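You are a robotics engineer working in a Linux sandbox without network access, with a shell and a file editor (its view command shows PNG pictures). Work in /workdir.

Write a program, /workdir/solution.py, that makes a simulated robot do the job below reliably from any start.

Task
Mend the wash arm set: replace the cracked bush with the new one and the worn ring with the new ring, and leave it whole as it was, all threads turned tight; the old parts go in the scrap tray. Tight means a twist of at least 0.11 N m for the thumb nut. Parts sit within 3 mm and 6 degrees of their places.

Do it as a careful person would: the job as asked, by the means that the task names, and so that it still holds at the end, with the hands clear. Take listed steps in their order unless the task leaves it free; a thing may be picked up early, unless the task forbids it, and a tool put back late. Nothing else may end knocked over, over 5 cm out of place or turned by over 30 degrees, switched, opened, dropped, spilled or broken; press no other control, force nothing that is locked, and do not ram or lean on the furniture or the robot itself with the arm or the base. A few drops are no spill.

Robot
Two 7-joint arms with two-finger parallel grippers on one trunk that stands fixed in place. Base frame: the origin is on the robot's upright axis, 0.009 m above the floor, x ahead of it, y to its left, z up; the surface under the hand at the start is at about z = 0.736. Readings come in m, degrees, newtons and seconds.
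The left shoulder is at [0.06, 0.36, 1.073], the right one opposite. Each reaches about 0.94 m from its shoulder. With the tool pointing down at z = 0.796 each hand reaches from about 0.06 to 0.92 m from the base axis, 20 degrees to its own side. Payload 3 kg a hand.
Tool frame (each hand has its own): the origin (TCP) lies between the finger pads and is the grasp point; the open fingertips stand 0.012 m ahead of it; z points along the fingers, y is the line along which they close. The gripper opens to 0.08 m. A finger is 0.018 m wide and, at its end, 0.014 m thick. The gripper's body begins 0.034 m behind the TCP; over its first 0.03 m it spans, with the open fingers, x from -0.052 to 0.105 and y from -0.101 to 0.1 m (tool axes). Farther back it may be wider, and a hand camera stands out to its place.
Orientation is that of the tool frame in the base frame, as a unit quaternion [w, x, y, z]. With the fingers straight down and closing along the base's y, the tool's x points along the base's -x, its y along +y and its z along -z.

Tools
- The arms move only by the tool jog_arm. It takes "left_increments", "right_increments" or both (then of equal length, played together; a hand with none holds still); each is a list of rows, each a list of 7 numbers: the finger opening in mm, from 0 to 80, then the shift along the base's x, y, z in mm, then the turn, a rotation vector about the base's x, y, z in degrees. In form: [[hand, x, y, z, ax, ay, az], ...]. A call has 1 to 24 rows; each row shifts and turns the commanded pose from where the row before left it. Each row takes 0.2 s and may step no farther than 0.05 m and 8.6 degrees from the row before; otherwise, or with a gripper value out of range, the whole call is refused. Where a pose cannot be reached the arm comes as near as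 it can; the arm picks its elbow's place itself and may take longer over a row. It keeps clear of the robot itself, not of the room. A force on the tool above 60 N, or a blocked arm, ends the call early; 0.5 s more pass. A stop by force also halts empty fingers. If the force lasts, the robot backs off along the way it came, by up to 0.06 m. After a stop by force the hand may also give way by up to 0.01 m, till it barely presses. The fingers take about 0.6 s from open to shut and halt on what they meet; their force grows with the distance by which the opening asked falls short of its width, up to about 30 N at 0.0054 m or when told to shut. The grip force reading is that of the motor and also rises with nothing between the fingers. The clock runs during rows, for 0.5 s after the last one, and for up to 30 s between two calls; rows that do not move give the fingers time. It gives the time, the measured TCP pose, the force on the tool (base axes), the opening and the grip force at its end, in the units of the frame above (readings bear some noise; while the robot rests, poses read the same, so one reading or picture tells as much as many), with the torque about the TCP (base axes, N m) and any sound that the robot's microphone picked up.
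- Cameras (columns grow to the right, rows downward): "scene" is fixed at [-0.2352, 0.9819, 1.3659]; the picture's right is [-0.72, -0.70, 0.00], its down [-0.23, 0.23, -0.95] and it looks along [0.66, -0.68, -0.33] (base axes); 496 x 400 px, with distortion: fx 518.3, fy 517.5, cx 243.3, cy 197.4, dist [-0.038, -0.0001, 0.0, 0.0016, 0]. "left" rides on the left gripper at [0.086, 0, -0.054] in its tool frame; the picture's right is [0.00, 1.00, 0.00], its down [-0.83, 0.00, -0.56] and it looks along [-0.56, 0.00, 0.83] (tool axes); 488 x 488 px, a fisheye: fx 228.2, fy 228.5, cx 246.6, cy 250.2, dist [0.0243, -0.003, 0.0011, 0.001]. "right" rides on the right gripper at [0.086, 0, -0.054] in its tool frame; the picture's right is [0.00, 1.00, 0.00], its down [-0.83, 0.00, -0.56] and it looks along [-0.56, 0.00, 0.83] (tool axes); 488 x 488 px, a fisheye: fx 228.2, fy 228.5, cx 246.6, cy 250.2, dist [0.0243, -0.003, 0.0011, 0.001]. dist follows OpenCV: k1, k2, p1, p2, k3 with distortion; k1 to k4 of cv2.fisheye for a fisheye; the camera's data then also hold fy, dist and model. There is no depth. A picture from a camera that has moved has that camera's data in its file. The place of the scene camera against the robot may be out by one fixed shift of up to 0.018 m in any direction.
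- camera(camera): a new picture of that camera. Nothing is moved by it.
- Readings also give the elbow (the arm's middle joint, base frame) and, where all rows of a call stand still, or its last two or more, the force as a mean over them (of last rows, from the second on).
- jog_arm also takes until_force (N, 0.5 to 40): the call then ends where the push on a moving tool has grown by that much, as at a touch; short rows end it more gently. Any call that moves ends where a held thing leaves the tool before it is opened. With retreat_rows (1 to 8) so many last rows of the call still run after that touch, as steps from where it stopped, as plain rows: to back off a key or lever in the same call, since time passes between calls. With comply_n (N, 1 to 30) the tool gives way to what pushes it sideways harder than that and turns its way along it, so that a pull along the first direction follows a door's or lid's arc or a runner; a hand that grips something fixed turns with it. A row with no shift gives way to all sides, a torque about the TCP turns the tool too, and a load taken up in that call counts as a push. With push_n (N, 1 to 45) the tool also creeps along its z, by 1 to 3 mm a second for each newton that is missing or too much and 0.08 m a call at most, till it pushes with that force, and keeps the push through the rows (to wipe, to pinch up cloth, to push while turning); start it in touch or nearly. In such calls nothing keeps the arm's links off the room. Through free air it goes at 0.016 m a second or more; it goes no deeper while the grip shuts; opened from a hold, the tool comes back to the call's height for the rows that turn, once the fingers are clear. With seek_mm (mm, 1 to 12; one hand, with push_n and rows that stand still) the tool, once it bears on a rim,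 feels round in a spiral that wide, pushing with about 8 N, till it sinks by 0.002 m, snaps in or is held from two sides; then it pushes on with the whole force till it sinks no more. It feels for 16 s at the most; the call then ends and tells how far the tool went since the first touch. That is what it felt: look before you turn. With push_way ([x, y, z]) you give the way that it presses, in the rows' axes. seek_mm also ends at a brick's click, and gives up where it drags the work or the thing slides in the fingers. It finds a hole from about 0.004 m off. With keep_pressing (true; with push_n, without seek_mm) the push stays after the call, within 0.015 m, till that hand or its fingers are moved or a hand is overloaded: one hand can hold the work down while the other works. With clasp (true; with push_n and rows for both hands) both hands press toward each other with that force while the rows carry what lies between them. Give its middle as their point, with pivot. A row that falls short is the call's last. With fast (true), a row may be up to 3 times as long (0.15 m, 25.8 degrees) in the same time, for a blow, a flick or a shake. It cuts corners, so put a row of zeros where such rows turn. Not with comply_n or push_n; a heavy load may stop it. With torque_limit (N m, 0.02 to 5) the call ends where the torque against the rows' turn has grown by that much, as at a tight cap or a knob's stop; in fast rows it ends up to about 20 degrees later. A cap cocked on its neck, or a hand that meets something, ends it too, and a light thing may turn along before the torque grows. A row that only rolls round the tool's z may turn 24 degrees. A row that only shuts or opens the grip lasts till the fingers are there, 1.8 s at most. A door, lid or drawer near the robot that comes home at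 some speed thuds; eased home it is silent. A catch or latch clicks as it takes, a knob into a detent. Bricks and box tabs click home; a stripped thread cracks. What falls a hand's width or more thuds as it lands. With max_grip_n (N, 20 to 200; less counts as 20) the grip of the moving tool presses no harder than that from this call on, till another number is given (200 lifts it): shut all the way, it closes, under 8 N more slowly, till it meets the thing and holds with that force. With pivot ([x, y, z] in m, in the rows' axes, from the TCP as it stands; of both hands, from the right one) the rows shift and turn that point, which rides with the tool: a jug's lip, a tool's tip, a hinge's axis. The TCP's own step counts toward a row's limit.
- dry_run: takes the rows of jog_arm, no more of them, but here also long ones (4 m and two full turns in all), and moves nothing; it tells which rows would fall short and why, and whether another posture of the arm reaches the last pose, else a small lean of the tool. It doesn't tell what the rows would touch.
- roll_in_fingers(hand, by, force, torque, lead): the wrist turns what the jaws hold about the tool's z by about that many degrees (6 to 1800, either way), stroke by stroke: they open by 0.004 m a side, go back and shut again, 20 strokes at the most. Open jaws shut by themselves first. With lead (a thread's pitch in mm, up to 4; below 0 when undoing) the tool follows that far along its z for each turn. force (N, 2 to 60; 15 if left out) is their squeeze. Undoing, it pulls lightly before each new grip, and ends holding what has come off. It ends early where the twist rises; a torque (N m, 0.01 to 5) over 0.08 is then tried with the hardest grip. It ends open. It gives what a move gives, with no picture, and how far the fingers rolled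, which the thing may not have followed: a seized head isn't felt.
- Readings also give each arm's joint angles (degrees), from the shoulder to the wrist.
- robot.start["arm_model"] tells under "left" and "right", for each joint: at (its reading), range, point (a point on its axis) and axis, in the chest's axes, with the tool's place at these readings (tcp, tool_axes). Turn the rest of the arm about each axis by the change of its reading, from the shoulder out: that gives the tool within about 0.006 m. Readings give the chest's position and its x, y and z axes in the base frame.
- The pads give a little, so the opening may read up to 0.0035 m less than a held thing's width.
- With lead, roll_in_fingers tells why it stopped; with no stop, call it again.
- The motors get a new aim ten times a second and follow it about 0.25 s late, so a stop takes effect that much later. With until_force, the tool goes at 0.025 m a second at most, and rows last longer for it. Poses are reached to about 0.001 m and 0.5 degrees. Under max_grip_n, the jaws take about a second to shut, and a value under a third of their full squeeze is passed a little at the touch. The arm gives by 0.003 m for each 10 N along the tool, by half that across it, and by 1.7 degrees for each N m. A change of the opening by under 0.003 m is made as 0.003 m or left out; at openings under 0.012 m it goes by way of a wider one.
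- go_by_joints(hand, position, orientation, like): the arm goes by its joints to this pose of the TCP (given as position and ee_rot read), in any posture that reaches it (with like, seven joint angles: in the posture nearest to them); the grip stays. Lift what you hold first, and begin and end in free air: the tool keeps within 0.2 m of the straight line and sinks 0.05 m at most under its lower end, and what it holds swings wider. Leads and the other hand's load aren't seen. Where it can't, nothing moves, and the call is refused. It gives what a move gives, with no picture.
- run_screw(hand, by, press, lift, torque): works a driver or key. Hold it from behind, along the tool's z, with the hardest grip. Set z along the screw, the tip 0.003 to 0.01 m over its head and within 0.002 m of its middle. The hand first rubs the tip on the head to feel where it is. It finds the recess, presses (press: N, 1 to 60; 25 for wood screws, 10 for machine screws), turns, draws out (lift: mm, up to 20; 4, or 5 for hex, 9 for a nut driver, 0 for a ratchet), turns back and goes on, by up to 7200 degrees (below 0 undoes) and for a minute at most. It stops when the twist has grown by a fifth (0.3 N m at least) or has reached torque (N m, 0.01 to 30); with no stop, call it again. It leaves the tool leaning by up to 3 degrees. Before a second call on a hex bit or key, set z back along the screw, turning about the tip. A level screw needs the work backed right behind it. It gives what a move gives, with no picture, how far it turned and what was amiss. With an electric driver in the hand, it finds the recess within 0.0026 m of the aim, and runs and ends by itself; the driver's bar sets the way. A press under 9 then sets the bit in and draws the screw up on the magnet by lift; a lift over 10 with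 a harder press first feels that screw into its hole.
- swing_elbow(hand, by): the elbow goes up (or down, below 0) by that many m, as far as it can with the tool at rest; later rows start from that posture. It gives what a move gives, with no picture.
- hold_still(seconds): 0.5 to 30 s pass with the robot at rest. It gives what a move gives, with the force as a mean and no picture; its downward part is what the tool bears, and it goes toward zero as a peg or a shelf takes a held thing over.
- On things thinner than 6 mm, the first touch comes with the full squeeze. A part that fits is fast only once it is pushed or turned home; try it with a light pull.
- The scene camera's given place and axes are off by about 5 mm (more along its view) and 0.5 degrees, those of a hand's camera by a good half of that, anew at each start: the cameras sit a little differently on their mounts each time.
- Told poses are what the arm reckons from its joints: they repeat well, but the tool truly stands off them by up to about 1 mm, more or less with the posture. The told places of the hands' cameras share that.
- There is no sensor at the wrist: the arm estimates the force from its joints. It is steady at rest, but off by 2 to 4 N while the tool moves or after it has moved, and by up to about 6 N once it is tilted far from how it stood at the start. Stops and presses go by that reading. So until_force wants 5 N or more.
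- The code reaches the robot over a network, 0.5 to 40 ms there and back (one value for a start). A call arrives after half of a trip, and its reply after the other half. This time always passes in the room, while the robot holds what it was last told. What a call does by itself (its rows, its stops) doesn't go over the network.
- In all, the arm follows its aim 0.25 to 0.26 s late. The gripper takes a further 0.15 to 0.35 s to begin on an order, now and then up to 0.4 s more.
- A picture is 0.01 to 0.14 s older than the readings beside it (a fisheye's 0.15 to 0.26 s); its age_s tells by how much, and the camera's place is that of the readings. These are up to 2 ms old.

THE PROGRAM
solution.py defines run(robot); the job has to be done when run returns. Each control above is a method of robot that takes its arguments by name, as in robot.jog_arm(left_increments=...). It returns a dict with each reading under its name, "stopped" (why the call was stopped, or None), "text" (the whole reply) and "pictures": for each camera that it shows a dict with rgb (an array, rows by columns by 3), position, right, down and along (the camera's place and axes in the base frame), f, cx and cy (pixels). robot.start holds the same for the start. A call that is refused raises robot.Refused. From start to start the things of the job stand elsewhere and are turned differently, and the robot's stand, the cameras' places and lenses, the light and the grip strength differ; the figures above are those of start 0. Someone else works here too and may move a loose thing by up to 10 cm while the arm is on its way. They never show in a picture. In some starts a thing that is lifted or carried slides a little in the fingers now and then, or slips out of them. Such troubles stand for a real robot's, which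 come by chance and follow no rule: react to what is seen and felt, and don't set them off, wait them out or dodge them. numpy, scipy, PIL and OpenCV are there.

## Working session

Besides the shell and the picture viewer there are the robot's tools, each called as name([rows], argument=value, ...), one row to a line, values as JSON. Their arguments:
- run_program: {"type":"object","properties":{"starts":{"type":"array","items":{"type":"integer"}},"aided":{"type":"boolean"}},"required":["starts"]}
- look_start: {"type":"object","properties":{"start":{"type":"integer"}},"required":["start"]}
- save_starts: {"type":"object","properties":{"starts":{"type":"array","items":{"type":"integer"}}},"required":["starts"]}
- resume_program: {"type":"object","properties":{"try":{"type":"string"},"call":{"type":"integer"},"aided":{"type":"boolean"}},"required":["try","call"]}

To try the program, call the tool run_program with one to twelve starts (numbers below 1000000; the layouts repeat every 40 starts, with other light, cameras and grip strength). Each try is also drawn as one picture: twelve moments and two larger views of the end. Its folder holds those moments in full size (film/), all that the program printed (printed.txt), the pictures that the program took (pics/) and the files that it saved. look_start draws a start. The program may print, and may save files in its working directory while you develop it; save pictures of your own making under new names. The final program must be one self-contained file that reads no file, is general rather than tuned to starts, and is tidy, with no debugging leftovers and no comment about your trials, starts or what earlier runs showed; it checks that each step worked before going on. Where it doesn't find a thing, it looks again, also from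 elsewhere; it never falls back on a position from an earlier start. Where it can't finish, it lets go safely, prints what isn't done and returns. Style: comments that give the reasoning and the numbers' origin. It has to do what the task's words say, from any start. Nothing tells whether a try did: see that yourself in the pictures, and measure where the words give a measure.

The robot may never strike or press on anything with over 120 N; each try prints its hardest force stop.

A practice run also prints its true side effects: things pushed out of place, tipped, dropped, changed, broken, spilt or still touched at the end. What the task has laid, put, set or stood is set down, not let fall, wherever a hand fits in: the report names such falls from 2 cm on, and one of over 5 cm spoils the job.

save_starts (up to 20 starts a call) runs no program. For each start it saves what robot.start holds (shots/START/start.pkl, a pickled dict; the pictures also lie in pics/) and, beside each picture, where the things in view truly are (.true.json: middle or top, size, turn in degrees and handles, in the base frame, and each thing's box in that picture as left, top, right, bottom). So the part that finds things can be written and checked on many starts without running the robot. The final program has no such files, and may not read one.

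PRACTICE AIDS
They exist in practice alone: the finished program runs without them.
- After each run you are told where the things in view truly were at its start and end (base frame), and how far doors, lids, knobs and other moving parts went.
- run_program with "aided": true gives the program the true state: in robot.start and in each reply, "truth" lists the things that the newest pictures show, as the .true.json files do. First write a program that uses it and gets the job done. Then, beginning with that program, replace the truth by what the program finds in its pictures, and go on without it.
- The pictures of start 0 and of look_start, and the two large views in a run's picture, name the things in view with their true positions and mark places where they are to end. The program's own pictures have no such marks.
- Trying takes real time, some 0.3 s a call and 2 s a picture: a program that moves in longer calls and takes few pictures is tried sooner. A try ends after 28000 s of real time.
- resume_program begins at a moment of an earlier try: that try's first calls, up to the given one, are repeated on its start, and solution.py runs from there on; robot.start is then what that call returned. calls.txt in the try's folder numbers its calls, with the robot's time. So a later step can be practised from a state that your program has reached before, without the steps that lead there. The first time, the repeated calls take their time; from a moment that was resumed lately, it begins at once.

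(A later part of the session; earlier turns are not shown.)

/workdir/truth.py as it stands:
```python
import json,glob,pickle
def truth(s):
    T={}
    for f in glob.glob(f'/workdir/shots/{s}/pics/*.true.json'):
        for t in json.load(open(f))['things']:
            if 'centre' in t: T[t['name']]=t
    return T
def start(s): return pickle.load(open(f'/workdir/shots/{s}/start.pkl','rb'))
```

```bash
cd /workdir && sed -n 520,1000p dev/sol.py
```

```text
    agreement = (sample(edge_directions(view.log, 1.3), pixels) * expected).sum(-1).mean(1)
    guess = view.tool @ Pose(shifts[agreement.argmax()])
    opening, view.opening = view.opening, 1000     # the fingers are not in their own way
    found = fit([view], lambda eye: edges, guess, (3, 3, 3, 0.3, 0, 0.3), reaches=(4, 3, 2))
    view.opening = opening
    seen = view.tool.inverse() @ found.pose
    return np.append(seen.p, turn_vector(seen.R)) if found.match > 0.7 else None


def find_board(views, height):
    """The board's pose (origin in the middle of its top), from a rough height; or None."""
    green = False
    for view in views:
        points, colours, seen = view.plan(np.array([650, 0, height]), 750, 5)
        green = green | (seen & is_green(colours))
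    green = cv2.morphologyEx(np.uint8(green), cv2.MORPH_OPEN, np.ones((3, 3)))
    count, labels, stats, _ = cv2.connectedComponentsWithStats(green)
    edges, fits = rectangle(*BOARD, 0, 12), []
    for label in 1 + np.argsort(-stats[1:, cv2.CC_STAT_AREA])[:2]:
        middle, _, angle = cv2.minAreaRect(np.float32(points[labels == label][:, :2]))
        fits.append(fit(views, lambda eye: edges, upright((*middle, height), wrap(angle, 90)),
                        (20, 20, 20, 0, 0, 5), reaches=(16, 12, 8, 5, 3)))
    best = max(fits, key=lambda found: found.match, default=None)
    return best.pose if best and best.match > 0.35 else None


# ---------------------------------------------------------------------------------
# Motion
# ---------------------------------------------------------------------------------

@dataclass(frozen=True)
class Aim:
    """A place of the TCP. Upright, the camera looks along yaw; lean lifts the camera's side."""
    p: np.ndarray
    yaw: float
    lean: float = 0

    @property
    def tool(self):
        return Pose(self.p, turn(z=self.yaw) @ turn(y=self.lean + 180))

    def at(self, z):
        return replace(self, p=np.append(self.p[:2], z))

    def raised(self, by):
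        return self.at(self.p[2] + by)


class Hand:
    """One arm: its latest readings, what it holds, and its moves."""

    def __init__(self, robot, side):
        self.robot, self.side = robot, side
        self.sign = 1 if side == "left" else -1
        self.shoulder = np.array([60.0, 360 * self.sign, 0])
        self.jaws = 80            # the opening asked for
        self.part = None          # what it holds
        self.hold = None          # that part's pose in tool axes
        self.resting = False
        self.mount = Pose()
        self.sightings = []       # of the fingers, for the mount
        self.read(robot.start)

    def read(self, reply):
        w, x, y, z = reply[f"{self.side}_ee_rot"]
        self.tool = Pose(1000 * np.array(reply[f"{self.side}_position"]), Rotation.from_quat([x, y, z, w]).as_matrix())
        self.opening = 1000 * reply[f"{self.side}_opening"]
        self.stopped = reply.get("stopped") or ""
        if self.part:
            self.part.pose = self.tool @ self.hold
            if self.opening < self.part.width - 6:     # the pads give by 3.5 at most
                part, self.part = self.part, None
                raise Mishap(f"the {part.name} slipped out of the fingers")

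    def yaw_at(self, p, roll):
        """The yaw at p with the wrist rolled so far from the arm's line; it rolls from -219 to 109."""
        out = p - self.shoulder
        return np.degrees(np.arctan2(out[1], out[0])) + self.sign * roll

    @property
    def aim(self):
        middle = self.yaw_at(self.tool.p, -55)
        yaw = middle + wrap(self.tool.yaw - middle)
        x, _, z = turn(z=-yaw) @ self.tool.R[:, 2]
        return Aim(self.tool.p, yaw, np.degrees(np.arctan2(-x, -z)))

    def view(self, picture):
        """A picture of this hand's camera as a View; the first few also calibrate the mount."""
        view = View(picture, self.tool, self.opening, Pose())
        if len(self.sightings) < 4 and self.opening > 50:
            sighting = sight_fingers(view)
            if sighting is not None:
                self.sightings.append(sighting)
                self.mount = Pose().nudged(np.median(self.sightings, 0)).inverse()
        view.set_mount(self.mount)
        return view

    def look(self):
        time.sleep(SETTLE)
        return self.view(self.robot.camera(camera=self.side)["pictures"][self.side])

    def rows(self, route, step, swing):
        """Rows through the aims of a route, none longer than step or turning more than swing."""
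        rows, start, last = [], self.aim, self.tool
        for end in route:
            count = 1 + int(max(np.linalg.norm(end.p - start.p) / step,
                                np.hypot(end.yaw - start.yaw, end.lean - start.lean) / swing,
                                np.linalg.norm(turn_vector(start.tool.R @ last.R.T)) / 0.5))
            askew = turn_vector(last.R @ start.tool.R.T)
            for share in np.arange(1, count + 1) / count:
                tool = Aim(start.p + share * (end.p - start.p), start.yaw + share * (end.yaw - start.yaw),
                           start.lean + share * (end.lean - start.lean)).tool
                tool.R = turn(*(1 - share) * askew) @ tool.R
                rows.append([self.jaws, *(tool.p - last.p), *turn_vector(tool.R @ last.R.T)])
                last = tool
            start = end
        return np.array(rows).tolist()

    def can_reach(self, route):
        rows = self.rows(route, 200, 30)
        reply = self.robot.dry_run(**{f"{self.side}_increments": rows[:24]})
        return "every row is in reach" in reply["text"]

    def jog(self, rows, **options):
        self.resting = False
        self.read(self.robot.jog_arm(**{f"{self.side}_increments": np.array(rows, float).tolist()}, **options))

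    def go(self, *route, step=42):
        """Through free air."""
        rows = self.rows(route, step, 8)
        for first in range(0, len(rows), 24):
            self.jog(rows[first:first + 24])
            if self.stopped:
                raise Mishap(f"the {self.side} hand was stopped: {self.stopped}")
        if np.linalg.norm(self.tool.p - route[-1].p) > 5:
            raise Mishap(f"the {self.side} hand fell short")

    def feel(self, *route, force=TOUCH):
        """Slowly, up to a touch. Tells whether there was one."""
        self.jog(self.rows(route, 20, 4), until_force=force)
        return bool(self.stopped)

    def set_jaws(self, opening):
        self.jaws = opening
        self.jog([[opening, 0, 0, 0, 0, 0, 0]])

    def grasp(self, part):
        self.set_jaws(0)
        if not -4 < self.opening - part.width < 2:
            raise Mishap(f"the jaws shut to {self.opening:.0f} mm, not on the {part.name}")
        self.take(part)

    def take(self, part):
        """Note that the part is held. The jaws centre what they grip by its middle."""
        pose = part.pose if part.long else part.pose.nudged((0, 0, 0, 0, 0, self.tool.yaw - part.pose.yaw))
        if abs(wrap(pose.yaw - self.tool.yaw)) > 90:
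            pose = pose.nudged((0, 0, 0, 0, 0, 180))
        self.part, self.hold = part, self.tool.inverse() @ pose
        if not part.back:
            self.hold.p[1] = 0

    def release(self, room):
        part, self.part = self.part, None
        self.set_jaws(part.width + room)

    def roll(self, opening, by, rise, **options):
        """Set the jaws, then roll about the upright, in rows of the 24 degrees allowed for that."""
        self.jaws, count = opening, int(abs(by) / 23.9) + 1
        self.jog([[opening, 0, 0, 0, 0, 0, 0]] + [[opening, 0, 0, rise / count, 0, 0, by / count]] * count, **options)


# ---------------------------------------------------------------------------------
# The work place: where things are, and where there is room
# ---------------------------------------------------------------------------------

class Bench:
    def __init__(self, board):
        self.board = board
        self.stand, self.tray = make_stand(), make_tray()
        self.nut, self.rinse_arm, self.wash_arm = make_nut(), make_rinse_arm(), make_wash_arm()
        self.old_bush = make_bush("cracked bush", (0.24, -0.5, -0.1))
        self.old_ring = make_ring("worn ring", (0.09, -0.4, 0.15))
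        self.new_bush = make_bush("new bush", (0, 0, 0.4))
        self.new_ring = make_ring("new ring", (-0.38, 0.35, -0.15))
        self.things = [self.stand, self.tray, self.nut, self.rinse_arm, self.wash_arm,
                       self.old_bush, self.old_ring, self.new_bush, self.new_ring]
        self.stack = []           # the parts on the spindle, from the foot up

    def floor(self, p):
        """The height of the tray's floor, the board or the table under p."""
        if self.in_tray(p):
            return self.board.p[2] + TRAY_FLOOR
        return self.board.p[2] - BOARD_THICKNESS * (abs(self.board.local(p)[:2]) > BOARD).any()

    def grounded(self, thing, pose):
        return upright((*pose.p[:2], self.floor(pose.p) if isinstance(thing, Part) else self.board.p[2]), pose.yaw)

    def may_lie_at(self, thing, p):
        """Stand and tray are on the board; parts may also lie before or beside it."""
        local = self.board.local(p)[..., :2]
        return local[..., 0] < BOARD[0] if isinstance(thing, Part) else (abs(local) < BOARD).all(-1)

    def in_tray(self, p):
        return bool(self.tray.pose) and (abs(self.tray.pose.local(p)[:2]) < (55, 40)).all()

    def seat(self, part):
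        return self.stand.pose @ Pose(part.seat * UP)

    def move_stand(self, pose):
        for part in self.stack:
            part.pose = pose @ self.stand.pose.inverse() @ part.pose
        self.stand.pose = pose

    def blockers(self, *but):
        return [(thing.pose, thing.solids) for thing in self.things if thing.pose and thing not in but]

    def gap(self, points, blockers):
        """The least distance of points to the blockers and to what is off limits."""
        return min(solid.gap(upright(pose.p, pose.yaw).local(points))
                   for pose, solids in [*blockers, (self.board, OFF_LIMITS)] for solid in solids)

    def confirm(self, view, thing, guesses, play):
        """The best fit from any of the guesses that agrees in edges and colour, or None."""
        best, best_score, blockers = None, 0, self.blockers(thing)
        for guess in guesses:
            found = fit([view], thing.outline, guess, play, thing.solids, blockers)
            patch = found.pose.world(thing.patch)
            patch = patch[view.sees(patch, blockers)]
            if found.visible > 0.3 and len(patch):
                likeness = view.likeness(sample(view.log, view.project(patch)), thing.colour).mean()
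                score = found.match + 0.3 * likeness
                if found.match > 0.4 and likeness > 0.25 and score > best_score:
                    best, best_score = found.pose, score
        return best

    def locate(self, view, thing, radius=130):
        """Update a thing that stands on the board or the table; tells whether it was found.

        It is sought where it was, then within radius: it may have been moved by 100.
        """
        def settled(guesses):
            pose = self.confirm(view, thing, guesses, (5, 5, isinstance(thing, Part), 0, 0, 5 * thing.long))
            near = (pose or guesses[0]).p
            if not thing.long and abs((abs(self.board.local(near)[:2]) - BOARD).max()) < thing.width / 2 + 8:
                return self.confirm(view, thing, guesses, (5, 5, 2, 8, 8, 0))       # it may be tipped on the board's edge
            return pose

        pose = thing.pose and settled([self.grounded(thing, thing.pose)])
        if not pose:
            centre = np.append((thing.pose or self.board).p[:2], self.board.p[2])
            guesses = view.candidates(thing, centre, radius, lambda p: self.may_lie_at(thing, p))
            for guess in guesses:
                ray = guess.world(thing.patch.mean(0)) - view.camera.p
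                guess.p += ray * (self.grounded(thing, guess).p[2] - guess.p[2]) / ray[2]
            pose = settled(guesses)
        if pose and thing is self.stand:
            # Either end of the stand will do as its x; keep to the one it had.
            yaw = (thing.pose or pose).yaw
            self.move_stand(upright(pose.p, yaw + wrap(pose.yaw - yaw, 180)))
        elif pose:
            thing.pose = pose
        return bool(pose)

    def locate_on_spindle(self, view, part, heights):
        """Update a part that is on the spindle, with its foot at about one of the heights."""
        yaws = [0, -8, 8, -16, 16] if part.long else [0]
        turned = wrap(part.pose.yaw - self.stand.pose.yaw, 180)
        guesses = [self.stand.pose @ upright(height * UP, turned + yaw) for height in heights for yaw in yaws]
        # The bores have 1 mm of play on the spindle.
        pose = self.confirm(view, part, guesses, (0.5, 0.5, 2, 0, 0, 5 * part.long))
        if pose and apart(pose.p, self.stand.pose.p) < 6:
            part.pose = pose
            return True
        return False

    def refresh(self, view, *but):
        """Keep up with all that lies in plain view."""
        for thing in self.things:
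            if thing.pose and thing not in self.stack and thing not in but:
                if view.sees(thing.pose.world(thing.patch), self.blockers(thing, *self.stack)).mean() > 0.8:
                    self.locate(view, thing)


# ---------------------------------------------------------------------------------
# The job
# ---------------------------------------------------------------------------------

class Job:
    def __init__(self, robot):
        self.robot = robot
        self.hands = [Hand(robot, "left"), Hand(robot, "right")]
        self.bench = None
        self.main = None          # the hand that works at the spindle

    def steps(self):
        return [
            ("find the set, the new parts and the tray", self.survey),
            ("take the thumb nut off", lambda: self.lay_aside(self.bench.nut)),
            ("take the rinse arm off", lambda: self.lay_aside(self.bench.rinse_arm)),
            ("put the worn ring in the tray", lambda: self.scrap(self.bench.old_ring)),
            ("take the wash arm off", lambda: self.lay_aside(self.bench.wash_arm)),
            ("put the cracked bush in the tray", lambda: self.scrap(self.bench.old_bush)),
            ("fit the new bush", lambda: self.mount(self.bench.new_bush)),
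            ("lay the new ring ready", lambda: self.lay_ready(self.bench.new_ring)),
            ("put the wash arm back", lambda: self.mount(self.bench.wash_arm)),
            ("fit the new ring", lambda: self.mount(self.bench.new_ring)),
            ("put the rinse arm back", lambda: self.mount(self.bench.rinse_arm)),
            ("screw the thumb nut on tight", lambda: self.mount(self.bench.nut)),
            ("check that the rinse arm is still in line", lambda: self.line_up(self.bench.rinse_arm)),
        ]

    # ----- getting about

    @property
    def carry(self):
        return self.bench.board.p[2] + CARRY

    def along_board(self, hand):
        """The yaw at which the hand's camera is on its own side and looks along the board."""
        return self.bench.board.yaw - 90 * hand.sign

    def route(self, hand, aim):
        """Up, over and to the aim at carrying height or above."""
        start, aim = hand.aim, aim.at(max(aim.p[2], self.carry))
        route = [start.at(self.carry)] if start.p[2] < self.carry - 3 else []

        def drawn_in(point):
            # Upright, the tool reaches 800; leaning it has to start well inside that.
            out = (point.p - hand.shoulder) * min(1, 700 / apart(point.p, hand.shoulder))
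            return Aim(hand.shoulder + out, point.yaw).at(self.carry + 10)

        if start.lean > LEAN / 2 > aim.lean:
            route.append(drawn_in(start))
        elif start.lean < LEAN / 2 < aim.lean:
            route.append(drawn_in(aim))
        elif hand.part and hand.part.long and abs(aim.yaw - start.yaw) > 10:
            route.append(replace(start.at(self.carry), yaw=aim.yaw))     # swing it where it lay
        return route + [aim]

    def rest(self, hand):
        """Out to the hand's own side, 300 over the board, clear of the work and the other arm."""
        if not hand.resting:
            hand.go(*self.route(hand, Aim(np.array([400, 530 * hand.sign, self.carry + 134]), 0)))
            hand.resting = True

    def travel(self, hand, aim):
        for other in self.hands:
            if other is not hand:
                self.rest(other)
        hand.go(*self.route(hand, aim))

    def first_in_reach(self, options):
        """The first (hand, aim, ...) that the arm can follow all the way down to, or None."""
        for option in options:
            hand, aim = option[:2]
            for other in self.hands:
                if other is not hand:
                    self.rest(other)
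            if hand.can_reach(self.route(hand, aim) + [aim]):
                return option
        return None

    # ----- looking

    def survey(self):
        views = [hand.view(self.robot.start["pictures"][hand.side]) for hand in self.hands]
        for x in (500, 620, 400, None):
            # The table is told to be at about 736; the fit finds the board's true height.
            board = find_board(views, 750)
            if board:
                self.bench = bench = Bench(board)
                views.sort(key=lambda view: apart(view.camera.p, board.p))
                if any(bench.locate(view, bench.stand, 300) for view in views):
                    break
            if x is None:
                raise Stuck("the board with the stand is not to be seen")
            for hand in self.hands:
                hand.go(Aim(np.array([x, 220 * hand.sign, 1080]), 0))
            views = [hand.look() for hand in self.hands]
        bench.stack = [bench.old_bush, bench.wash_arm, bench.old_ring, bench.rinse_arm, bench.nut]
        for part in bench.stack:
            part.pose = bench.seat(part)
        self.main = min(self.hands, key=lambda hand: apart(hand.shoulder, bench.stand.pose.p))
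        views = self.calibrate() + views
        for thing in (bench.tray, bench.new_bush, bench.new_ring):
            if not any(bench.locate(view, thing, 480) for view in views):
                self.search(thing)

    def calibrate(self):
        """Look at the whole set from three sides, for its height and the turn of the camera's mount.

        The bores have 1 mm of play. The fingers tell the camera's place well enough for
        that, but not its pitch, which shows when opposite views have to agree.
        """
        bench, hand, views = self.bench, self.main, []
        stand, nut = bench.stand, bench.nut
        for _ in range(ATTEMPTS):
            before = stand.pose
            yaw = [bench.board.yaw, self.along_board(hand), self.stroke_ends()[0]][len(views)]
            ahead = 0 if views else -70
            self.travel(hand, Aim(before.p + bench.board.R @ (ahead, 0, CARRY - ahead), yaw))
            view = hand.look()
            if not bench.locate(view, stand):
                self.search(stand)
            views = views + [view] if apart(before.p, stand.pose.p) < (5 if views else 30) else []
            if len(views) == 3:
                break
        else:
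            raise Stuck("the stand does not stay in its place")

        def outline(eye):
            return np.vstack([stand.outline(eye), nut.outline(eye - nut.seat * UP) + (0, 0, nut.seat, 0, 0, 0)])

        found = fit(views, outline, stand.pose, (3, 3, 5, 0, 0, 2), blockers=bench.blockers(stand, nut),
                    reaches=(10, 8, 5, 3, 2), mount_play=(0.1, 0.1, 0.1, 0.3, 0.3, 0.3))
        if found.match < 0.5 or not hand.sightings:
            raise Stuck("the views of the set do not agree")
        hand.mount, hand.sightings = views[-1].mount, hand.sightings * 4
        bench.board.p[2] = found.pose.p[2]
        bench.move_stand(found.pose)
        return views

    def search(self, thing):
        """Look for a thing from one place after another, beginning near where it was."""
        bench = self.bench
        spots = list(bench.board.world(grid([-180, -20], [-250, 0, 250], [CARRY + 50])))
        if thing.pose:
            spots.sort(key=lambda spot: apart(spot, thing.pose.p))
        for roll in (0, -90):
            for spot in spots:
                hand = min(self.hands, key=lambda hand: apart(hand.shoulder, spot) + 150 * hand.resting)
                aim = Aim(spot, bench.board.yaw + roll * hand.sign)
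                if self.first_in_reach([(hand, aim)]):
                    self.travel(hand, aim)
                    if bench.locate(hand.look(), thing, 480):
                        return
        raise Stuck(f"the {thing.name} is not to be found")

    def look_at_stand(self, hand):
        view = hand.look()
        if not self.bench.locate(view, self.bench.stand):
            raise Mishap("the stand is not where it was")
        return view

    def check_hold(self, hand, view):
        """Measure the held part in the fingers: between flat pads it can only slide and pitch."""
        part = hand.part
        play = (3, 0.3, 3, 0.5, 8, 1.5 * part.long)
        tipped = [hand.tool @ Pose(sink * UP, turn(y=pitch)) @ hand.hold
                  for pitch in (0, -8, 8, -16, 16) for sink in (0, 4)]
        pose = self.bench.confirm(view, part, tipped, play)
        if pose:
            part.pose, hand.hold = pose, hand.tool.inverse() @ pose
        return bool(pose)

    def recover(self, part):
        """After a mishap: lay down what is still held, draw back and find the part again."""
        bench = self.bench
        hand = next((hand for hand in self.hands if not hand.resting), self.main)
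        if hand.part:
            self.lift(hand)
            self.lay_down(hand, self.main, part.lean)
            return
        hand.set_jaws(max(hand.jaws, part.width + 12))
        hand.go(hand.aim.at(max(self.carry, hand.tool.p[2])))
        view = hand.look()
        if not bench.locate(view, bench.stand) and apart(part.pose.p, bench.stand.pose.p) < 60:
            self.search(bench.stand)
        if part in bench.stack:
            bench.stack.remove(part)
        if apart(part.pose.p, bench.stand.pose.p) < 60:
            self.travel(self.main, Aim(bench.stand.pose.p, self.along_board(self.main)))
            view = self.look_at_stand(self.main)
            if bench.locate_on_spindle(view, part, np.arange(part.seat, 135, 6)):
                bench.stack.append(part)
                return
        part.pose = bench.grounded(part, part.pose)
        if not bench.locate(view, part):
            self.search(part)

    # ----- choosing grips and places
```

```bash
cd /workdir && sed -n 1000,1460p dev/sol.py
```

```text
    # ----- choosing grips and places

    def grips(self, hand, part, pose, lean, room, blockers):
        """Aims at which the hand holds the part at pose, as (cost, aim), the best first.

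        room is how much wider than the part the jaws will open there.
        """
        if lean:
            # The leaning tool has to point outward, and the wrist is at its limit straight out.
            yaws = hand.yaw_at(pose.p, np.array([-135, -150, -120, -165, -195, -210, -180, -105]))
            costs = np.arange(len(yaws)) / 4
        elif part.long:
            held = hand.part.pose.yaw - hand.tool.yaw if hand.part else 0
            yaws, costs = [self.along_board(hand) + wrap(pose.yaw - held - self.along_board(hand), 180)], [0]
        else:
            yaws = self.along_board(hand) + np.arange(-180, 181, 15)
            yaws = yaws[abs(yaws - hand.yaw_at(pose.p, -55)) < 135]
            costs = abs(yaws - (self.along_board(hand) if hand is self.main else 0)) / 90
        if hand.part and abs(hand.aim.lean - lean) < 5:
            offset = hand.hold.p
        else:
            # Leaning, the TCP stays 3 short of the bore, which keeps the palm 10 off the spindle.
            offset = Aim(np.zeros(3), 0, lean).tool.local((-3 if lean else part.back, 0, -part.grip))
        options = []
        for yaw, cost in zip(yaws, costs):
            aim = Aim(pose.p - Aim(pose.p, yaw, lean).tool.R @ offset, yaw, lean)
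            if 300 < apart(aim.p, hand.shoulder) < (900 if lean else 820):
                gap = self.bench.gap(aim.tool.world(hand_points(part.width + room)), blockers)
                if gap > MARGIN:
                    options.append((cost + max(0, 12 - gap) / 4, aim))
        return sorted(options, key=lambda option: option[0])

    def spindle_grips(self, part, pose):
        """Aims for a part on the spindle; the grips are made to clear the stand and the stack."""
        blockers = self.bench.blockers(part, self.bench.stand, *self.bench.stack)
        return [aim for _, aim in self.grips(self.main, part, pose, part.lean, 20, blockers)]

    def with_arms_on(self, part):
        """The blockers as they will be when the part's turn comes to go on the spindle."""
        bench = self.bench
        return bench.blockers(part) + [(bench.seat(arm), arm.solids)
                                       for arm in (bench.wash_arm, bench.rinse_arm) if arm.seat < part.seat]

    def free_places(self, hand, taker, lean):
        """Yields (hand, aim) to lay the held part on the board, where taker can grip it at that lean."""
        bench, part = self.bench, hand.part
        body = np.vstack([solid.points() for solid in part.solids])
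        inside = BOARD - abs(body[:, 1::-1]).max(0) - 2
        spots = bench.board.world(grid(np.arange(-inside[0], 80, 12), np.arange(-inside[1], inside[1], 20), [0]))
        stretch = np.maximum(apart(spots, hand.shoulder), apart(spots, taker.shoulder))
        costs = apart(spots, part.pose.p) + apart(spots, bench.stand.pose.p) + 5 * np.maximum(0, stretch - 720)
        if part is bench.nut:           # the strip before the stand is the only one long enough for the arms
            costs += 1000 * (abs(bench.board.local(spots)[:, 1]) < 260)
        if part is bench.rinse_arm:     # and the thin arm leaves room there for the wide one
            costs += 6 * bench.board.local(spots)[:, 0]
        now, later = bench.blockers(part), self.with_arms_on(part)
        for wanted in (30, 18, 8):      # 30 lets a finger in between it and its neighbours
            for spot in spots[np.argsort(costs)][np.sort(costs) < np.inf][stretch[np.argsort(costs)] < 785]:
                pose = upright(spot, bench.board.yaw + 90)
                if bench.gap(pose.world(body), later) > wanted and self.grips(taker, part, pose, lean, 20, later):
                    for _, aim in self.grips(hand, part, pose, LEAN * (hand.aim.lean > LEAN / 2), 12, now)[:2]:
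                        yield hand, aim

    def tray_places(self, hand):
        """(hand, aim) to lay the held part in the tray, the best first."""
        bench, part = self.bench, hand.part
        body, blockers, options = part.solids[0].points(), bench.blockers(part), []
        for x, y in grid(np.arange(-36, 37, 12), [-12, 0, 12]):
            pose = bench.tray.pose @ Pose((x, y, TRAY_FLOOR))
            gap = bench.gap(pose.world(body), blockers)
            if gap > MARGIN:
                # The ring comes first and goes to one end, so that the bush has room.
                cost = max(0, 10 - gap) / 4 - (abs(x) / 10 if part is bench.old_ring else 0)
                options += [(cost + more, aim) for more, aim in self.grips(hand, part, pose, 0, 8, blockers)[:1]]
        return [(hand, aim) for _, aim in sorted(options, key=lambda option: option[0])[:6]]

    # ----- gripping and setting down

    def reach_for(self, part):
        """Bring the main hand's open jaws round a part on the spindle."""
        bench, hand = self.bench, self.main
        option = self.first_in_reach((hand, aim) for aim in self.spindle_grips(part, part.pose))
        if not option:
            raise Stuck(f"the {part.name} on the spindle is out of reach")
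        aim, before = option[1], part.pose
        hand.jaws = part.width + 20
        self.travel(hand, aim)
        view = self.look_at_stand(hand)
        bench.refresh(view, bench.stand)
        if apart(before.p, part.pose.p) > 10:
            raise Mishap("the stand has been moved")
        if not bench.locate_on_spindle(view, part, [part.pose.p[2] - bench.board.p[2]]):
            raise Mishap(f"the {part.name} is not seen on the spindle")
        if abs(part.pose.p[2] - bench.seat(part).p[2]) < 4:
            part.pose.p = bench.seat(part).p
        aim = min(self.spindle_grips(part, part.pose), key=lambda new: abs(new.yaw - aim.yaw), default=aim)
        self.descend(hand, aim, 10)

    def descend(self, hand, aim, slowly):
        """Straight down to a grip, feeling the way over the last stretch."""
        above = [aim.at(hand.tool.p[2])] if apart(aim.p, hand.tool.p) > 2 else []
        hand.go(*above, aim.raised(slowly), step=25)
        if hand.feel(aim) and hand.tool.p[2] > aim.p[2] + 3:
            raise Mishap("the hand met something on its way down")

    def lift(self, hand):
        """Raise the held part to carrying height; along the spindle so gently that the stand stays."""
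        part, stand = hand.part, self.bench.stand.pose
        if apart(part.pose.p, stand.p) < 10:
            for _ in range(3):
                clear = hand.aim.raised(max(1, stand.p[2] + 124 - part.pose.p[2]))    # past the shaft, 121 high
                if not hand.feel(clear, force=12):
                    break
            else:
                hand.release(12)
                raise Mishap(f"the {part.name} binds on the spindle")
        hand.go(hand.aim.at(self.carry), step=30)

    def pick_up(self, part, taker, lean):
        """Take a part from wherever it is, by taker at that lean if it can; gives the hand that has it."""
        bench = self.bench
        if part in bench.stack:
            if part is bench.nut:
                self.unscrew()
            else:
                self.reach_for(part)
                self.main.grasp(part)
            bench.stack.remove(part)
            self.lift(self.main)
            return self.main

        other, blockers = self.hands[taker is self.hands[0]], bench.blockers(part)
        ways = [(taker, lean if part.pose.tilt < 8 else 0), (taker, 0), (other, 0), (taker, LEAN), (other, LEAN)]
        option = self.first_in_reach(
            (hand, aim, room) for hand, lean in dict.fromkeys(ways) if not (lean and part.long) for room in (20, 10)
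            for _, aim in self.grips(hand, part, part.pose, lean, room, blockers)[:5])
        if not option:
            raise Stuck(f"neither hand can get at the {part.name}")
        hand, aim, room = option
        hand.jaws = part.width + room
        self.travel(hand, aim)
        for height in (None, CLOSE_LOOK):
            if height:
                hand.go(aim.raised(height), step=30)
            view, before = hand.look(), part.pose
            if not height:
                bench.refresh(view, part)
            if not bench.locate(view, part) or apart(before.p, part.pose.p) > 15:
                raise Mishap(f"the {part.name} is not where it was")
            if part.pose.tilt < 5 and abs(part.pose.p[2] - bench.floor(part.pose.p)) < 2:
                flat = bench.grounded(part, part.pose)
                part.pose = bench.confirm(view, part, [flat], (3, 3, 0.3, 0, 0, 3 * part.long)) or flat
            aims = [new for _, new in self.grips(hand, part, part.pose, aim.lean, room, bench.blockers(part))]
            aim = next((new for new in aims if abs(new.yaw - aim.yaw) < 7), None)
            if not aim:
                raise Mishap(f"the way to the {part.name} has changed")
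        self.descend(hand, aim, part.height + 2)
        hand.grasp(part)
        self.lift(hand)
        return hand

    def set_down(self, hand, aim, room):
        """Lower the held part till it stands, and let go."""
        part = hand.part
        sag = np.ptp((np.vstack([solid.points() for solid in part.solids]) @ part.pose.R.T)[:, 2]) - part.height
        hand.go(aim.raised(14 + sag), step=30)
        for _ in range(2):      # the first stop may come from the force estimate's own error
            if hand.feel(aim.raised(-8)) and hand.tool.p[2] < aim.p[2] + 4 + sag:
                break
        else:
            raise Mishap(f"the {part.name} did not come to stand at the height expected")
        hand.release(room)
        part.pose = self.bench.grounded(part, part.pose)
        hand.go(aim.at(self.carry))
        if not self.bench.locate(hand.look(), part):
            raise Mishap(f"the {part.name} is not where it was laid")

    def carry_to(self, hand, places, room):
        """Set the held part down at the first of places(); tells whether any was in reach."""
        bench, part = self.bench, hand.part
        for _ in range(ATTEMPTS):
            option = self.first_in_reach(option for option, _ in zip(places(), range(30)))
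            if not option:
                return False
            self.travel(hand, option[1])
            view, before = hand.look(), bench.blockers(part)
            self.check_hold(hand, view)
            bench.refresh(view, part)
            if all(apart(old.p, new.p) < 2 + apart(new.p, hand.tool.p) / 25
                   for (old, _), (new, _) in zip(before, bench.blockers(part))):
                foot = bench.floor(part.pose.p)
                self.set_down(hand, option[1].at(hand.tool.p[2] + foot - part.pose.p[2]), room)
                return True
        raise Stuck("things do not stay in their places")

    def lay_down(self, hand, taker, lean):
        if not self.carry_to(hand, lambda: self.free_places(hand, taker, lean), 12):
            raise Stuck(f"there is no room to lay the {hand.part.name} down")

    def thread(self, part):
        """Lower the held part over the spindle till it bears; tells whether its hold allowed that."""
        bench, hand = self.bench, self.main
        # The nut bears on the start of its thread, 8 over its seat.
        foot = part.seat + 8 * (part is bench.nut)

        def seated(yaw):
            aims = self.spindle_grips(part, bench.stand.pose @ Pose(foot * UP))
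            if part is bench.nut:
                aim = Aim(bench.stand.pose.p + foot * UP, self.stroke_ends()[1])
                aims = [replace(aim, p=aim.p - aim.tool.R @ hand.hold.p)]
            return aims if yaw is None else min(aims, key=lambda aim: abs(aim.yaw - yaw))

        option = self.first_in_reach((hand, aim) for aim in seated(None))
        if not option:
            raise Stuck("the spindle is out of reach")
        aim = option[1]
        # The shaft's tapered end guides a bore that is up to 1.5 off; so much apart are the further tries.
        for miss in [(0, 0, 0)] * 2 + list(circle(1.5, 0, 6)[:, :3]):
            # From right above, the wash arm's blade would hide the stand.
            aside = bench.board.R @ (-60 * bool(part.back), 0, 0)
            self.travel(hand, replace(aim, p=aim.p + aside))
            if not self.check_hold(hand, self.look_at_stand(hand)) or part.pose.tilt > 4:
                return False
            before, aim = aim, seated(aim.yaw)
            if apart(before.p, aim.p) > 10:
                continue
            down = replace(aim, p=aim.p + miss)
            hand.go(down.at(self.carry), down.raised(137 - foot), step=25)      # the stud ends at 133
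            hand.feel(down.raised(-3))
            if part.pose.p[2] < bench.board.p[2] + 115 and hand.tool.p[2] > down.p[2] + 2.5:
                hand.feel(replace(down, p=hand.tool.p).at(down.p[2] - 3), force=12)   # on the shaft, but rubbing
            if hand.tool.p[2] < down.p[2] + 2.5:
                return True
            self.lift(hand)
        return False

    # ----- the nut

    def stroke_ends(self):
        """The yaws between which the wrist works the nut, the clockwise end first."""
        middle = self.main.yaw_at(self.bench.stand.pose.p, -55)
        return middle - STROKE / 2, middle + STROKE / 2

    def straddle_nut(self, yaw):
        """Measure stand and nut, and centre the open jaws on it; gives its height over its seat."""
        bench, hand, nut = self.bench, self.main, self.bench.nut
        before = bench.stand.pose
        view = self.look_at_stand(hand)
        if apart(before.p, bench.stand.pose.p) > 5:
            raise Mishap("the stand has moved")
        if not bench.locate_on_spindle(view, nut, [nut.pose.p[2] - bench.board.p[2]]):
            raise Mishap("the thumb nut is not seen on the spindle")
        aim = Aim(bench.stand.pose.p, yaw).at(nut.pose.p[2] + nut.grip)
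        if hand.tool.p[2] > aim.p[2] + 10:
            self.descend(hand, aim, 16)
        elif apart(aim.p, hand.tool.p) > 0.6 or abs(aim.p[2] - hand.tool.p[2]) > 1.5:
            hand.go(aim)
        return nut.pose.p[2] - bench.seat(nut).p[2]

    def unscrew(self):
        """Turn the nut off its thread, in long strokes, and end holding it."""
        bench, hand, nut = self.bench, self.main, self.bench.nut
        start, stand_yaw = self.stroke_ends()[0], bench.stand.pose.yaw
        hand.jaws = nut.width + 12
        self.travel(hand, Aim(bench.stand.pose.p, start))
        # The first stroke is short, to see that the nut gives before the loose stand does.
        for by in [20] + [STROKE] * 16:
            risen = self.straddle_nut(start)
            if abs(wrap(bench.stand.pose.yaw - stand_yaw)) > 12:
                raise Stuck("the stand turns along with the thumb nut")
            hand.roll(0, by, PITCH * by / 360)
            if abs(hand.opening - nut.width) > 4:
                raise Mishap("the jaws did not shut on the thumb nut")
            # The thread is 7.5 long. Near its end, a pull far under the stand's weight tells.
            gripped = hand.aim
            if risen > 5.8:
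                if not hand.feel(gripped.raised(5), force=6):
                    nut.pose = upright(hand.tool.p - nut.grip * UP, hand.tool.yaw)
                    hand.take(nut)
                    return
                hand.go(gripped)
            hand.roll(nut.width + 12, start - hand.aim.yaw, 0)
        raise Stuck("the thumb nut does not come off")

    def screw_on(self):
        """Run the nut down its thread and tighten it."""
        bench, hand, nut = self.bench, self.main, self.bench.nut
        start = self.stroke_ends()[1]
        if hand.part:
            # It bears on the stud; half a mm more presses it into the thread with 2 N.
            hand.roll(0, -STROKE, -PITCH * STROKE / 360 - 0.5)
            hand.part = None
            hand.roll(nut.width + 12, start - hand.aim.yaw, 0)
        else:
            hand.jaws = nut.width + 12
            self.travel(hand, Aim(bench.stand.pose.p, start))
        # Long strokes stop too late for a thread that comes tight, so they end 0.7 over the seat.
        for _ in range(14):
            by = min(STROKE, (self.straddle_nut(start) - 0.7) / PITCH * 360)
            if by < 60:
                break
            hand.roll(0, -by, -PITCH * by / 360, torque_limit=0.3)
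            hand.roll(nut.width + 12, start - hand.aim.yaw, 0)
        else:
            raise Stuck("the thumb nut does not run down its thread")
        for _ in range(4):
            hand.read(self.robot.roll_in_fingers(hand=hand.side, by=360, force=30, torque=TIGHT, lead=PITCH))
            tight = "rose to the torque" in hand.stopped
            hand.set_jaws(nut.width + 12)
            hand.go(replace(hand.aim, lean=0))
            if self.straddle_nut(hand.aim.yaw) < 1.5 and tight:
                return
        raise Stuck("the thumb nut does not come tight in its seat")

    # ----- the steps

    def persist(self, part, attempt):
        """Repeat attempt() till it tells that the part has arrived, recovering from mishaps."""
        upset = False
        for _ in range(ATTEMPTS):
            try:
                if upset:
                    self.recover(part)
                upset = False
                if attempt():
                    return
            except Mishap as mishap:
                print(f"Trying again: {mishap}.")
                upset = True
        raise Stuck(f"the {part.name} has not arrived after {ATTEMPTS} attempts")

    def lay_aside(self, part):
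        def attempt():
            if part in self.bench.stack or self.bench.in_tray(part.pose.p):
                self.lay_down(self.pick_up(part, self.main, 0), self.main, 0)
            return True

        self.persist(part, attempt)

    def lay_ready(self, part):
        """Move a part that the main hand could not grip once the arms below it are on."""
        def attempt():
            grips = self.grips(self.main, part, part.pose, part.lean, 20, self.with_arms_on(part))
            if not self.first_in_reach((self.main, aim) for _, aim in grips[:3]):
                self.lay_down(self.pick_up(part, self.main, part.lean), self.main, part.lean)
            return True

        self.persist(part, attempt)

    def scrap(self, part):
        bench = self.bench

        def attempt():
            if not bench.in_tray(part.pose.p):
                # Only the upright hand fits into the tray.
                taker = min(self.hands, key=lambda hand: apart(hand.shoulder, bench.tray.pose.p))
                hand = self.pick_up(part, taker, 0)
                if hand.aim.lean > LEAN / 2 or not self.carry_to(hand, lambda: self.tray_places(hand), 8):
                    self.lay_down(hand, taker, 0)
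            return bench.in_tray(part.pose.p)

        self.persist(part, attempt)

    def mount(self, part):
        bench, main = self.bench, self.main

        def attempt():
            if part not in bench.stack or (part is not bench.nut and not self.is_seated(part)):
                hand = self.pick_up(part, main, part.lean)
                if hand is not main or abs(hand.aim.lean - part.lean) > 5 or not self.thread(part):
                    self.lay_down(hand, main, part.lean)
                    return False
                bench.stack.append(part)
                if part is not bench.nut:
                    main.release(14)
            if part is bench.nut:
                self.screw_on()
            main.go(main.aim.at(self.carry), step=30)
            if not bench.locate_on_spindle(self.look_at_stand(main), part, [part.seat]):
                raise Mishap(f"the {part.name} is not seen in its seat")
            return self.is_seated(part)

        self.persist(part, attempt)
        if part.long:
            self.line_up(part)

    def is_seated(self, part):
        return abs(part.pose.p[2] - self.bench.seat(part).p[2]) < 3

    def line_up(self, arm):
        """Turn an arm on the spindle till it lies along the stand, to half the 6 degrees allowed."""
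        bench, hand = self.bench, self.main

        def attempt():
            if not bench.locate_on_spindle(self.look_at_stand(hand), arm, [arm.seat]):
                raise Mishap(f"the {arm.name} is not seen in its seat")
            if abs(wrap(arm.pose.yaw - bench.stand.pose.yaw, 180)) < 3:
                return True
            self.reach_for(arm)
            hand.grasp(arm)
            axis, start, off = bench.stand.pose.p, hand.aim, wrap(bench.stand.pose.yaw - arm.pose.yaw, 180)
            hand.feel(*(Aim(axis + turn(z=by) @ (start.p - axis), start.yaw + by) for by in np.linspace(0, off, 5)[1:]))
            hand.release(14)
            hand.go(hand.aim.at(self.carry), step=30)
            return False

        self.persist(arm, attempt)

    def withdraw(self):
        """Set down whatever is held, by touch, and take both hands away."""
        for hand in self.hands:
            try:
                if hand.part:
                    hand.feel(hand.aim.at(self.bench.board.p[2]))
                    hand.release(12)
            except Mishap as mishap:
                print(f"While letting go: {mishap}.")
            if self.bench and not hand.resting:
                if hand.jaws == 0:
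                    hand.set_jaws(min(80, hand.opening + 12))
                try:
                    self.rest(hand)
                except Mishap as mishap:
                    print(f"While drawing back: {mishap}.")


def run(robot):
    job = Job(robot)
    steps = job.steps()
    try:
        while steps:
            steps[0][1]()
            steps.pop(0)
        print("Done: the set is whole and tight, and the old parts are in the tray.")
    except (Stuck, Mishap, robot.Refused) as trouble:
        print(f"Stopped: {trouble}. Not done: {'; '.join(name for name, _ in steps)}.")
    job.withdraw()
```

```bash
cd /workdir && cat dev/foot.py dev/mk.sh dev/rec.py dev/sm.py dev/lg.sh dev/o4.py
```

```text
# ================= DEV ONLY: recorder =================
import pickle as _pk, traceback as _tb, builtins as _bi
np.set_printoptions(suppress=True, precision=1, linewidth=220)
_L = open("log.txt", "w", buffering=1); _S = {"t": 0, "n": 0, "truth": {}, "job": None, "views": [], "ops": [], "depth": 0}
_TN = {"stand": "service stand"}
def _log(*a): _bi.print(f"{_S['t']:6.1f} #{_S['n']:<3d}", " " * _S["depth"], *a, file=_L)
def print(*a):
    _log("PRINT", *a); _bi.print(f"[{_S['t']:.0f}]", *a)
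def _pp(p): return None if p is None else (p.p.copy(), p.R.copy())
def _snap():
    j = _S["job"]; b = j and j.bench
    if not b: return None
    return dict(board=_pp(b.board), poses={t.name: _pp(t.pose) for t in b.things}, stack=[t.name for t in b.stack],
                held={h.side: (h.part.name, _pp(h.hold)) for h in j.hands if h.part})
def _err(thing, pose):
    t = _S["truth"].get(_TN.get(thing.name, thing.name))
    if not t or pose is None: return ""
    h = max(s.high[2] for s in thing.solids)
    e = pose.world((0, 0, h / 2)) - 1000 * np.array(t["centre"])
    return f"err {e}" + (f" yaw {wrap(pose.yaw - t['yaw'], 180):.1f}" if thing.long else "") + f" tilt {pose.tilt:.1f}/{t['tilt']}" + ("" if t["n"] == _S["n"] else " (old)") + (" !!" if np.abs(e).max() > 4 else "")
class _Rec:
    def __init__(s, r):
        s.r, s.Refused, s.start = r, r.Refused, r.start; s.note(r.start)
    def note(s, rep):
        _S["t"] = rep.get("time", _S["t"])
        if rep.get("pictures"):
            for t in rep.get("truth") or []:
                if "centre" in t and "size" in t: _S["truth"][t["name"]] = dict(t, n=_S["n"])
            for k, p in rep["pictures"].items(): p["id"] = f"{_S['n']:03d}_{k}"
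    def __getattr__(s, name):
        def f(**k):
            try: rep = getattr(s.r, name)(**k)
            except s.Refused as e:
                _log("REFUSED", name, k, e); raise
            _S["n"] += 1; s.note(rep)
            side = k.get("hand") or next((x for x in ("left", "right") if x + "_increments" in k), None)
            opts = {a: b for a, b in k.items() if "increments" not in a}
            if name == "dry_run":
                if "every row" not in rep["text"]: _log("dry", side, rep["text"][:110].replace("\n", " "))
            elif side:
                rows = np.array(k.get(side + "_increments", [[0] * 7]))
                _log(name[:4], side[0], len(rows), rows[:, 1:].sum(0), opts or "", "->", 1000 * np.array(rep[side + "_position"]), f"o {1000 * rep[side + '_opening']:.1f}",
                     "F", np.array(rep[side + "_contact_force"]), "M", [round(float(x), 2) for x in rep[side + "_moment"]], (rep.get("stopped") or "")[:160], rep.get("heard") or "",
                     [x for x in rep if "reach" in x] or "")
            return rep
        return f
def _wrap(cls, name, after=None):
    old = getattr(cls, name)
    def new(self, *a, **k):
        if not after: _log(">", name, *[getattr(x, "name", getattr(x, "side", x if isinstance(x, (int, float)) else "")) for x in a])
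        _S["depth"] += 1; snap = _snap() if after else None; t0 = time.process_time()
        try: r = old(self, *a, **k)
        finally: _S["depth"] -= 1
        if after: after(self, a, k, r, snap, time.process_time() - t0)
        return r
    setattr(cls, name, new)
for _n in ("survey calibrate search recover reach_for descend lift pick_up set_down carry_to lay_down thread straddle_nut unscrew screw_on "
           "lay_aside lay_ready scrap mount line_up withdraw take_off inspect").split():
    if hasattr(Job, _n): _wrap(Job, _n)
_fits = []; _fit0 = fit
def fit(*a, **k):
    r = _fit0(*a, **k); _fits.append(r); return r
def _a_view(self, a, k, v, snap, dt):
    v.index = len(_S["views"])
    _S["views"].append(dict(pic={x: y for x, y in a[0].items() if x != "rgb"}, png=cv2.imencode(".png", np.asarray(a[0]["rgb"], np.uint8))[1], tool=_pp(self.tool), opening=self.opening,
                            mount=_pp(self.mount), side=self.side, truth=dict(_S["truth"]), snap=snap, n=_S["n"], t=_S["t"]))
    _log(f"view {v.index} {self.side}", *(["mount", self.mount.p, np.round(turn_vector(self.mount.R), 2).tolist()] if v.index < 8 else []))
_wrap(Hand, "view", _a_view)
def _a_confirm(self, a, k, r, snap, dt):
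    view, thing, guesses = a[:3]; pose = getattr(r, "pose", r)
    m = [f for f in _fits if pose is not None and f.pose is pose]
    _log(f"see {thing.name} v{view.index} g{len(guesses)}", f"m {m[0].match:.2f} vis {m[0].visible:.2f} {pose.p} {_err(thing, pose)}" if m else f"NONE {[(round(float(f.match), 2), round(float(f.visible), 2)) for f in _fits[-len(guesses):]]}", f"{dt:.2f}s")
    _S["ops"].append(dict(view=view.index, thing=thing.name, guesses=[_pp(g) for g in guesses], play=a[3], result=_pp(pose), snap=snap, caller=_tb.extract_stack()[-3].name)); _fits.clear()
_wrap(Bench, "confirm", _a_confirm)
_init0 = Job.__init__
def _init(self, robot): _init0(self, robot); _S["job"] = self
Job.__init__ = _init
_run0 = run
def run(robot):
    try: _run0(_Rec(robot))
    except Exception:
        _log(_tb.format_exc()); _bi.print(_tb.format_exc()[-250:])
    finally:
        _log("cpu", time.process_time()); _pk.dump(dict(views=_S["views"], ops=_S["ops"]), open("rec.pkl", "wb"))
cat /workdir/dev/sol.py /workdir/dev/foot.py > /workdir/solution.py && python3 -m py_compile /workdir/solution.py && rm -rf /workdir/__pycache__ && echo built
"load recorded runs"
import pickle,glob,cv2,numpy as np
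import sol
from sol import *
from dr import overlay
from mont import mont
np.set_printoptions(suppress=True,precision=2,linewidth=220)
TN={"stand":"service stand"}
def P(x): return None if x is None else Pose(*x)
class Run:
    def __init__(s,d):
        s.d=d if '/' in d else '/workdir/runs/'+d; s.name=s.d.split('/')[-1]; r=pickle.load(open(s.d+'/rec.pkl','rb')); s.views,s.ops=r['views'],r['ops']; s.c=(None,None)
    def view(s,i):
        if s.c[0]!=i:
            v=s.views[i]; pic=dict(v['pic'],rgb=cv2.imdecode(v['png'],1)); s.c=(i,View(pic,P(v['tool']),v['opening'],P(v['mount'])))
            last=[w for w in s.views if w['side']==v['side']][-1]; s.c[1].set_mount(P(last['mount']))
        return s.c[1]
    def bench(s,snap):
        b=Bench(P(snap['board'])); N={t.name:t for t in b.things}
        for n,p in snap['poses'].items(): N[n].pose=P(p)
        b.stack=[N[n] for n in snap['stack']]; b.N=N; return b
    def truth(s,i,thing,old=False):
        v=s.views[i]; t=v['truth'].get(TN.get(thing.name,thing.name))
        if not t or (t['n']!=v['n'] and not old): return None
        h=max(x.high[2] for x in thing.solids); p=upright(1000*np.array(t['centre'])-[0,0,h/2],t['yaw']); p.true_tilt=t['tilt']; return p
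def runs(*pats):
    for pat in pats:
        for d in sorted(glob.glob('/workdir/runs/'+pat+'/rec.pkl')): yield Run(d[:-8])
"summary of runs: stand moves, big errors, misses"
import sys,glob,re,numpy as np
from rec import *
for r in runs(*sys.argv[1:]):
    print('==',r.name);last=None;o2=[]
    for o in r.ops:
        if o['thing']=='stand' and o['result'] and o['view']>4 and r.views[o['view']]['side']==r.views[4]['side']:
            p=P(o['result']);t=r.truth(o['view'],make_stand())
            if t is None: continue
            c=np.array([*t.p[:2],t.yaw])
            if last is not None and abs(c-last).max()>.5: o2.append(f"#{r.views[o['view']]['n']}:{np.rint(c-last).astype(int).tolist()}")
            last=c
    print(' stand',' '.join(o2))
    for l in open(r.d+'/log.txt'):
        if ('!!' in l and '(old)' not in l) or 'NONE' in l or 'PRINT' in l or 'REFUSED' in l or 'out of reach' in l or 'thud' in l or 'crack ' in l: print(re.sub(' +',' ',l.rstrip())[:170])
# lg.sh run from to [grep -v pattern]
awk -v a=$2 -v b=$3 '{n=substr($2,2)+0; if(n>=a&&n<=b)print}' /workdir/runs/$1/log.txt | grep -Ev "${4:-view [0-9]|straddle}" | sed -E 's/ +/ /g; s/ [0-9.]+s$//; s/stopped in row ([0-9]+) \((left|right) hand\): the/STOP\1/; s/ on the tool changed by as much as was asked//; s/ tilt 0.0\/0//; s/.until_force./uf/; s/, approached as far as the arm can//' | cut -c1-${5:-230}
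# overlays of a thing's results: o4.py pattern name [max] [caller]
import sys
from rec import *
ims=[];lab=[]
for r in runs(sys.argv[1]):
    for o in r.ops:
        if sys.argv[2] in o['thing'] and (len(sys.argv)<5 or sys.argv[4] in o['caller']):
            b=r.bench(o['snap']);th=b.N[o['thing']];v=r.view(o['view']);pose=P(o['result']) or r.truth(o['view'],th)
            if pose is None: continue
            ims.append(overlay(v.lens['rgb'],v,[(th.outline,pose,(255,255,0) if o['result'] else (255,0,255))],2,crop=640));lab.append(f"{r.name} v{o['view']} {o['caller']}")
n=int(sys.argv[3]);ix=np.linspace(0,len(ims)-1,min(n,len(ims))).astype(int)
mont([ims[i] for i in ix],'/tmp/a.png',3,1,[lab[i] for i in ix])
```

```bash
cd /workdir && ls runs | tail -30 && grep -n "> mount" runs/013_*4/log.txt | head -20; cat dev/kin.py | head -60; cat dev/x1.py
```

```text
010_start12
010_start13
010_start19
010_start2
010_start25
010_start6
010_start9
011_start10
011_start12
011_start13
011_start15
011_start25
011_start28
011_start8
011_start9
012_start0
012_start1
012_start4
013_start0
013_start1
013_start10
013_start2
013_start28
013_start4
013_start5
013_start9
014_start2
014_start4
014_start5
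014_start9
302: 242.6 #156  > mount new bush
408: 311.0 #216  > mount grey wash arm
446: 332.5 #234  > mount new ring
485: 357.7 #257  > mount steel rinse arm
521: 376.7 #275  > mount thumb nut
import sys;sys.path.insert(0,'/workdir')
import numpy as np
from scipy.spatial.transform import Rotation as Rot
from truth import *
from base import down
class Kin:
    def __init__(s,st,side):
        m=st['arm_model'][side];s.at=np.radians(m['at']);s.rng=np.radians(m['range'])
        c=np.array(st['chest position'])
        s.pt=np.array(m['point'])+c;s.ax=np.array(m['axis']);s.ax/=np.linalg.norm(s.ax,axis=1)[:,None];s.tcp=np.array(m['tcp'])+c;s.R=np.array(m['tool_axes']).T
    def fk(s,q):
        R=np.eye(3);t=np.zeros(3);P=[];A=[]
        Q=Rot.from_rotvec(s.ax*(q-s.at)[:,None]).as_matrix()
        for i in range(7):
            P.append(R@s.pt[i]+t);A.append(R@s.ax[i])
            t=t+R@(s.pt[i]-Q[i]@s.pt[i]);R=R@Q[i]
        return R@s.tcp+t,R@s.R,np.array(P),np.array(A)
    def ik(s,q,p,R,it=12):
        for _ in range(it):
            x,X,P,A=s.fk(q)
            e=np.r_[p-x,0.3*Rot.from_matrix(R@X.T).as_rotvec()]
            if np.linalg.norm(e)<1e-4:break
            J=np.vstack([np.cross(A,x-P).T,0.3*A.T])
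            q=np.clip(q+J.T@np.linalg.solve(J@J.T+1e-4*np.eye(6),e),s.rng[:,0],s.rng[:,1]);q[3]=max(q[3],np.radians(26))
        return q,np.linalg.norm(e)
    def path(s,q,p,R):
        x,X,_,_=s.fk(q);X=Rot.from_matrix(X);w=(R*X.inv()).as_rotvec();n=int(max(np.linalg.norm(p-x)/0.03,np.linalg.norm(w)/0.1))+1
        E=0
        for i in range(1,n+1):
            q,e=s.ik(q,x+(p-x)*i/n,(Rot.from_rotvec(w*i/n)*X).as_matrix());E=max(E,e)
        return q,E

def _exp(self):
    b, h = self.bench, self.main; R = self.robot; out = open("exp.txt", "w", buffering=1)
    def rel(tag, more=""):
        v = h.look(); T = _S["truth"]; b.locate(v, b.stand)
        _bi.print(f"{_S['t']:.0f} {tag}: nut-stand {wrap(T['thumb nut']['yaw'] - T['service stand']['yaw'])} stand {T['service stand']['yaw']} {b.stand.pose.yaw:.2f} tool {h.tool.yaw:.2f}", more, file=out)
    def jog(rows, **k):
        r = R.jog_arm(**{h.side + "_increments": rows}, **k); h.read(r); return r
    def steps(by, n, **k):
        o = []
        for _ in range(n):
            r = jog([[0, 0, 0, 0, 0, 0, by]] + [[0] * 7] * 3, **k); o.append(f"{h.tool.yaw:.1f}:{r[h.side + '_moment'][2]:.3f}")
        return " ".join(o) + f" F {r[h.side + '_contact_force']}"
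    yaw = self.along_board(h); h.jaws = 48; self.travel(h, Aim(b.stand.pose.p, yaw)); self.straddle_nut(yaw); rel("start")
    h.set_jaws(0); rel("loosen small", steps(0.25, 10)); rel("more", steps(10, 4)); h.set_jaws(48)
    for tq in (0.05, 0.09, 0.12, 0.15, 0.18, 0.25):
        r = R.roll_in_fingers(hand=h.side, by=60 if tq < 0.06 else 12, force=30, torque=tq, lead=PITCH); h.read(r)
        rel(f"roll {tq}", {k: v for k, v in r.items() if not k.startswith(("left_", "right_", "chest", "text", "truth", "pictures", "time"))})
        h.set_jaws(48); h.go(replace(h.aim, lean=0)); self.straddle_nut(h.aim.yaw)
    h.set_jaws(0); rel("loosen small", steps(0.25, 10)); rel("tighten small", steps(-0.5, 16)); h.set_jaws(48); self.straddle_nut(h.aim.yaw)
    h.set_jaws(0); jog([[0, 0, 0, -4, 0, 0, 0]]); rel("pressed", steps(-0.5, 8)); jog([[0, 0, 0, 4, 0, 0, 0]]); h.set_jaws(48); self.straddle_nut(h.aim.yaw)
    h.set_jaws(0); rel("loosen small", steps(0.25, 12)); h.set_jaws(48)
Job.steps = lambda self: [("s", self.survey), ("e", lambda: _exp(self))]
```

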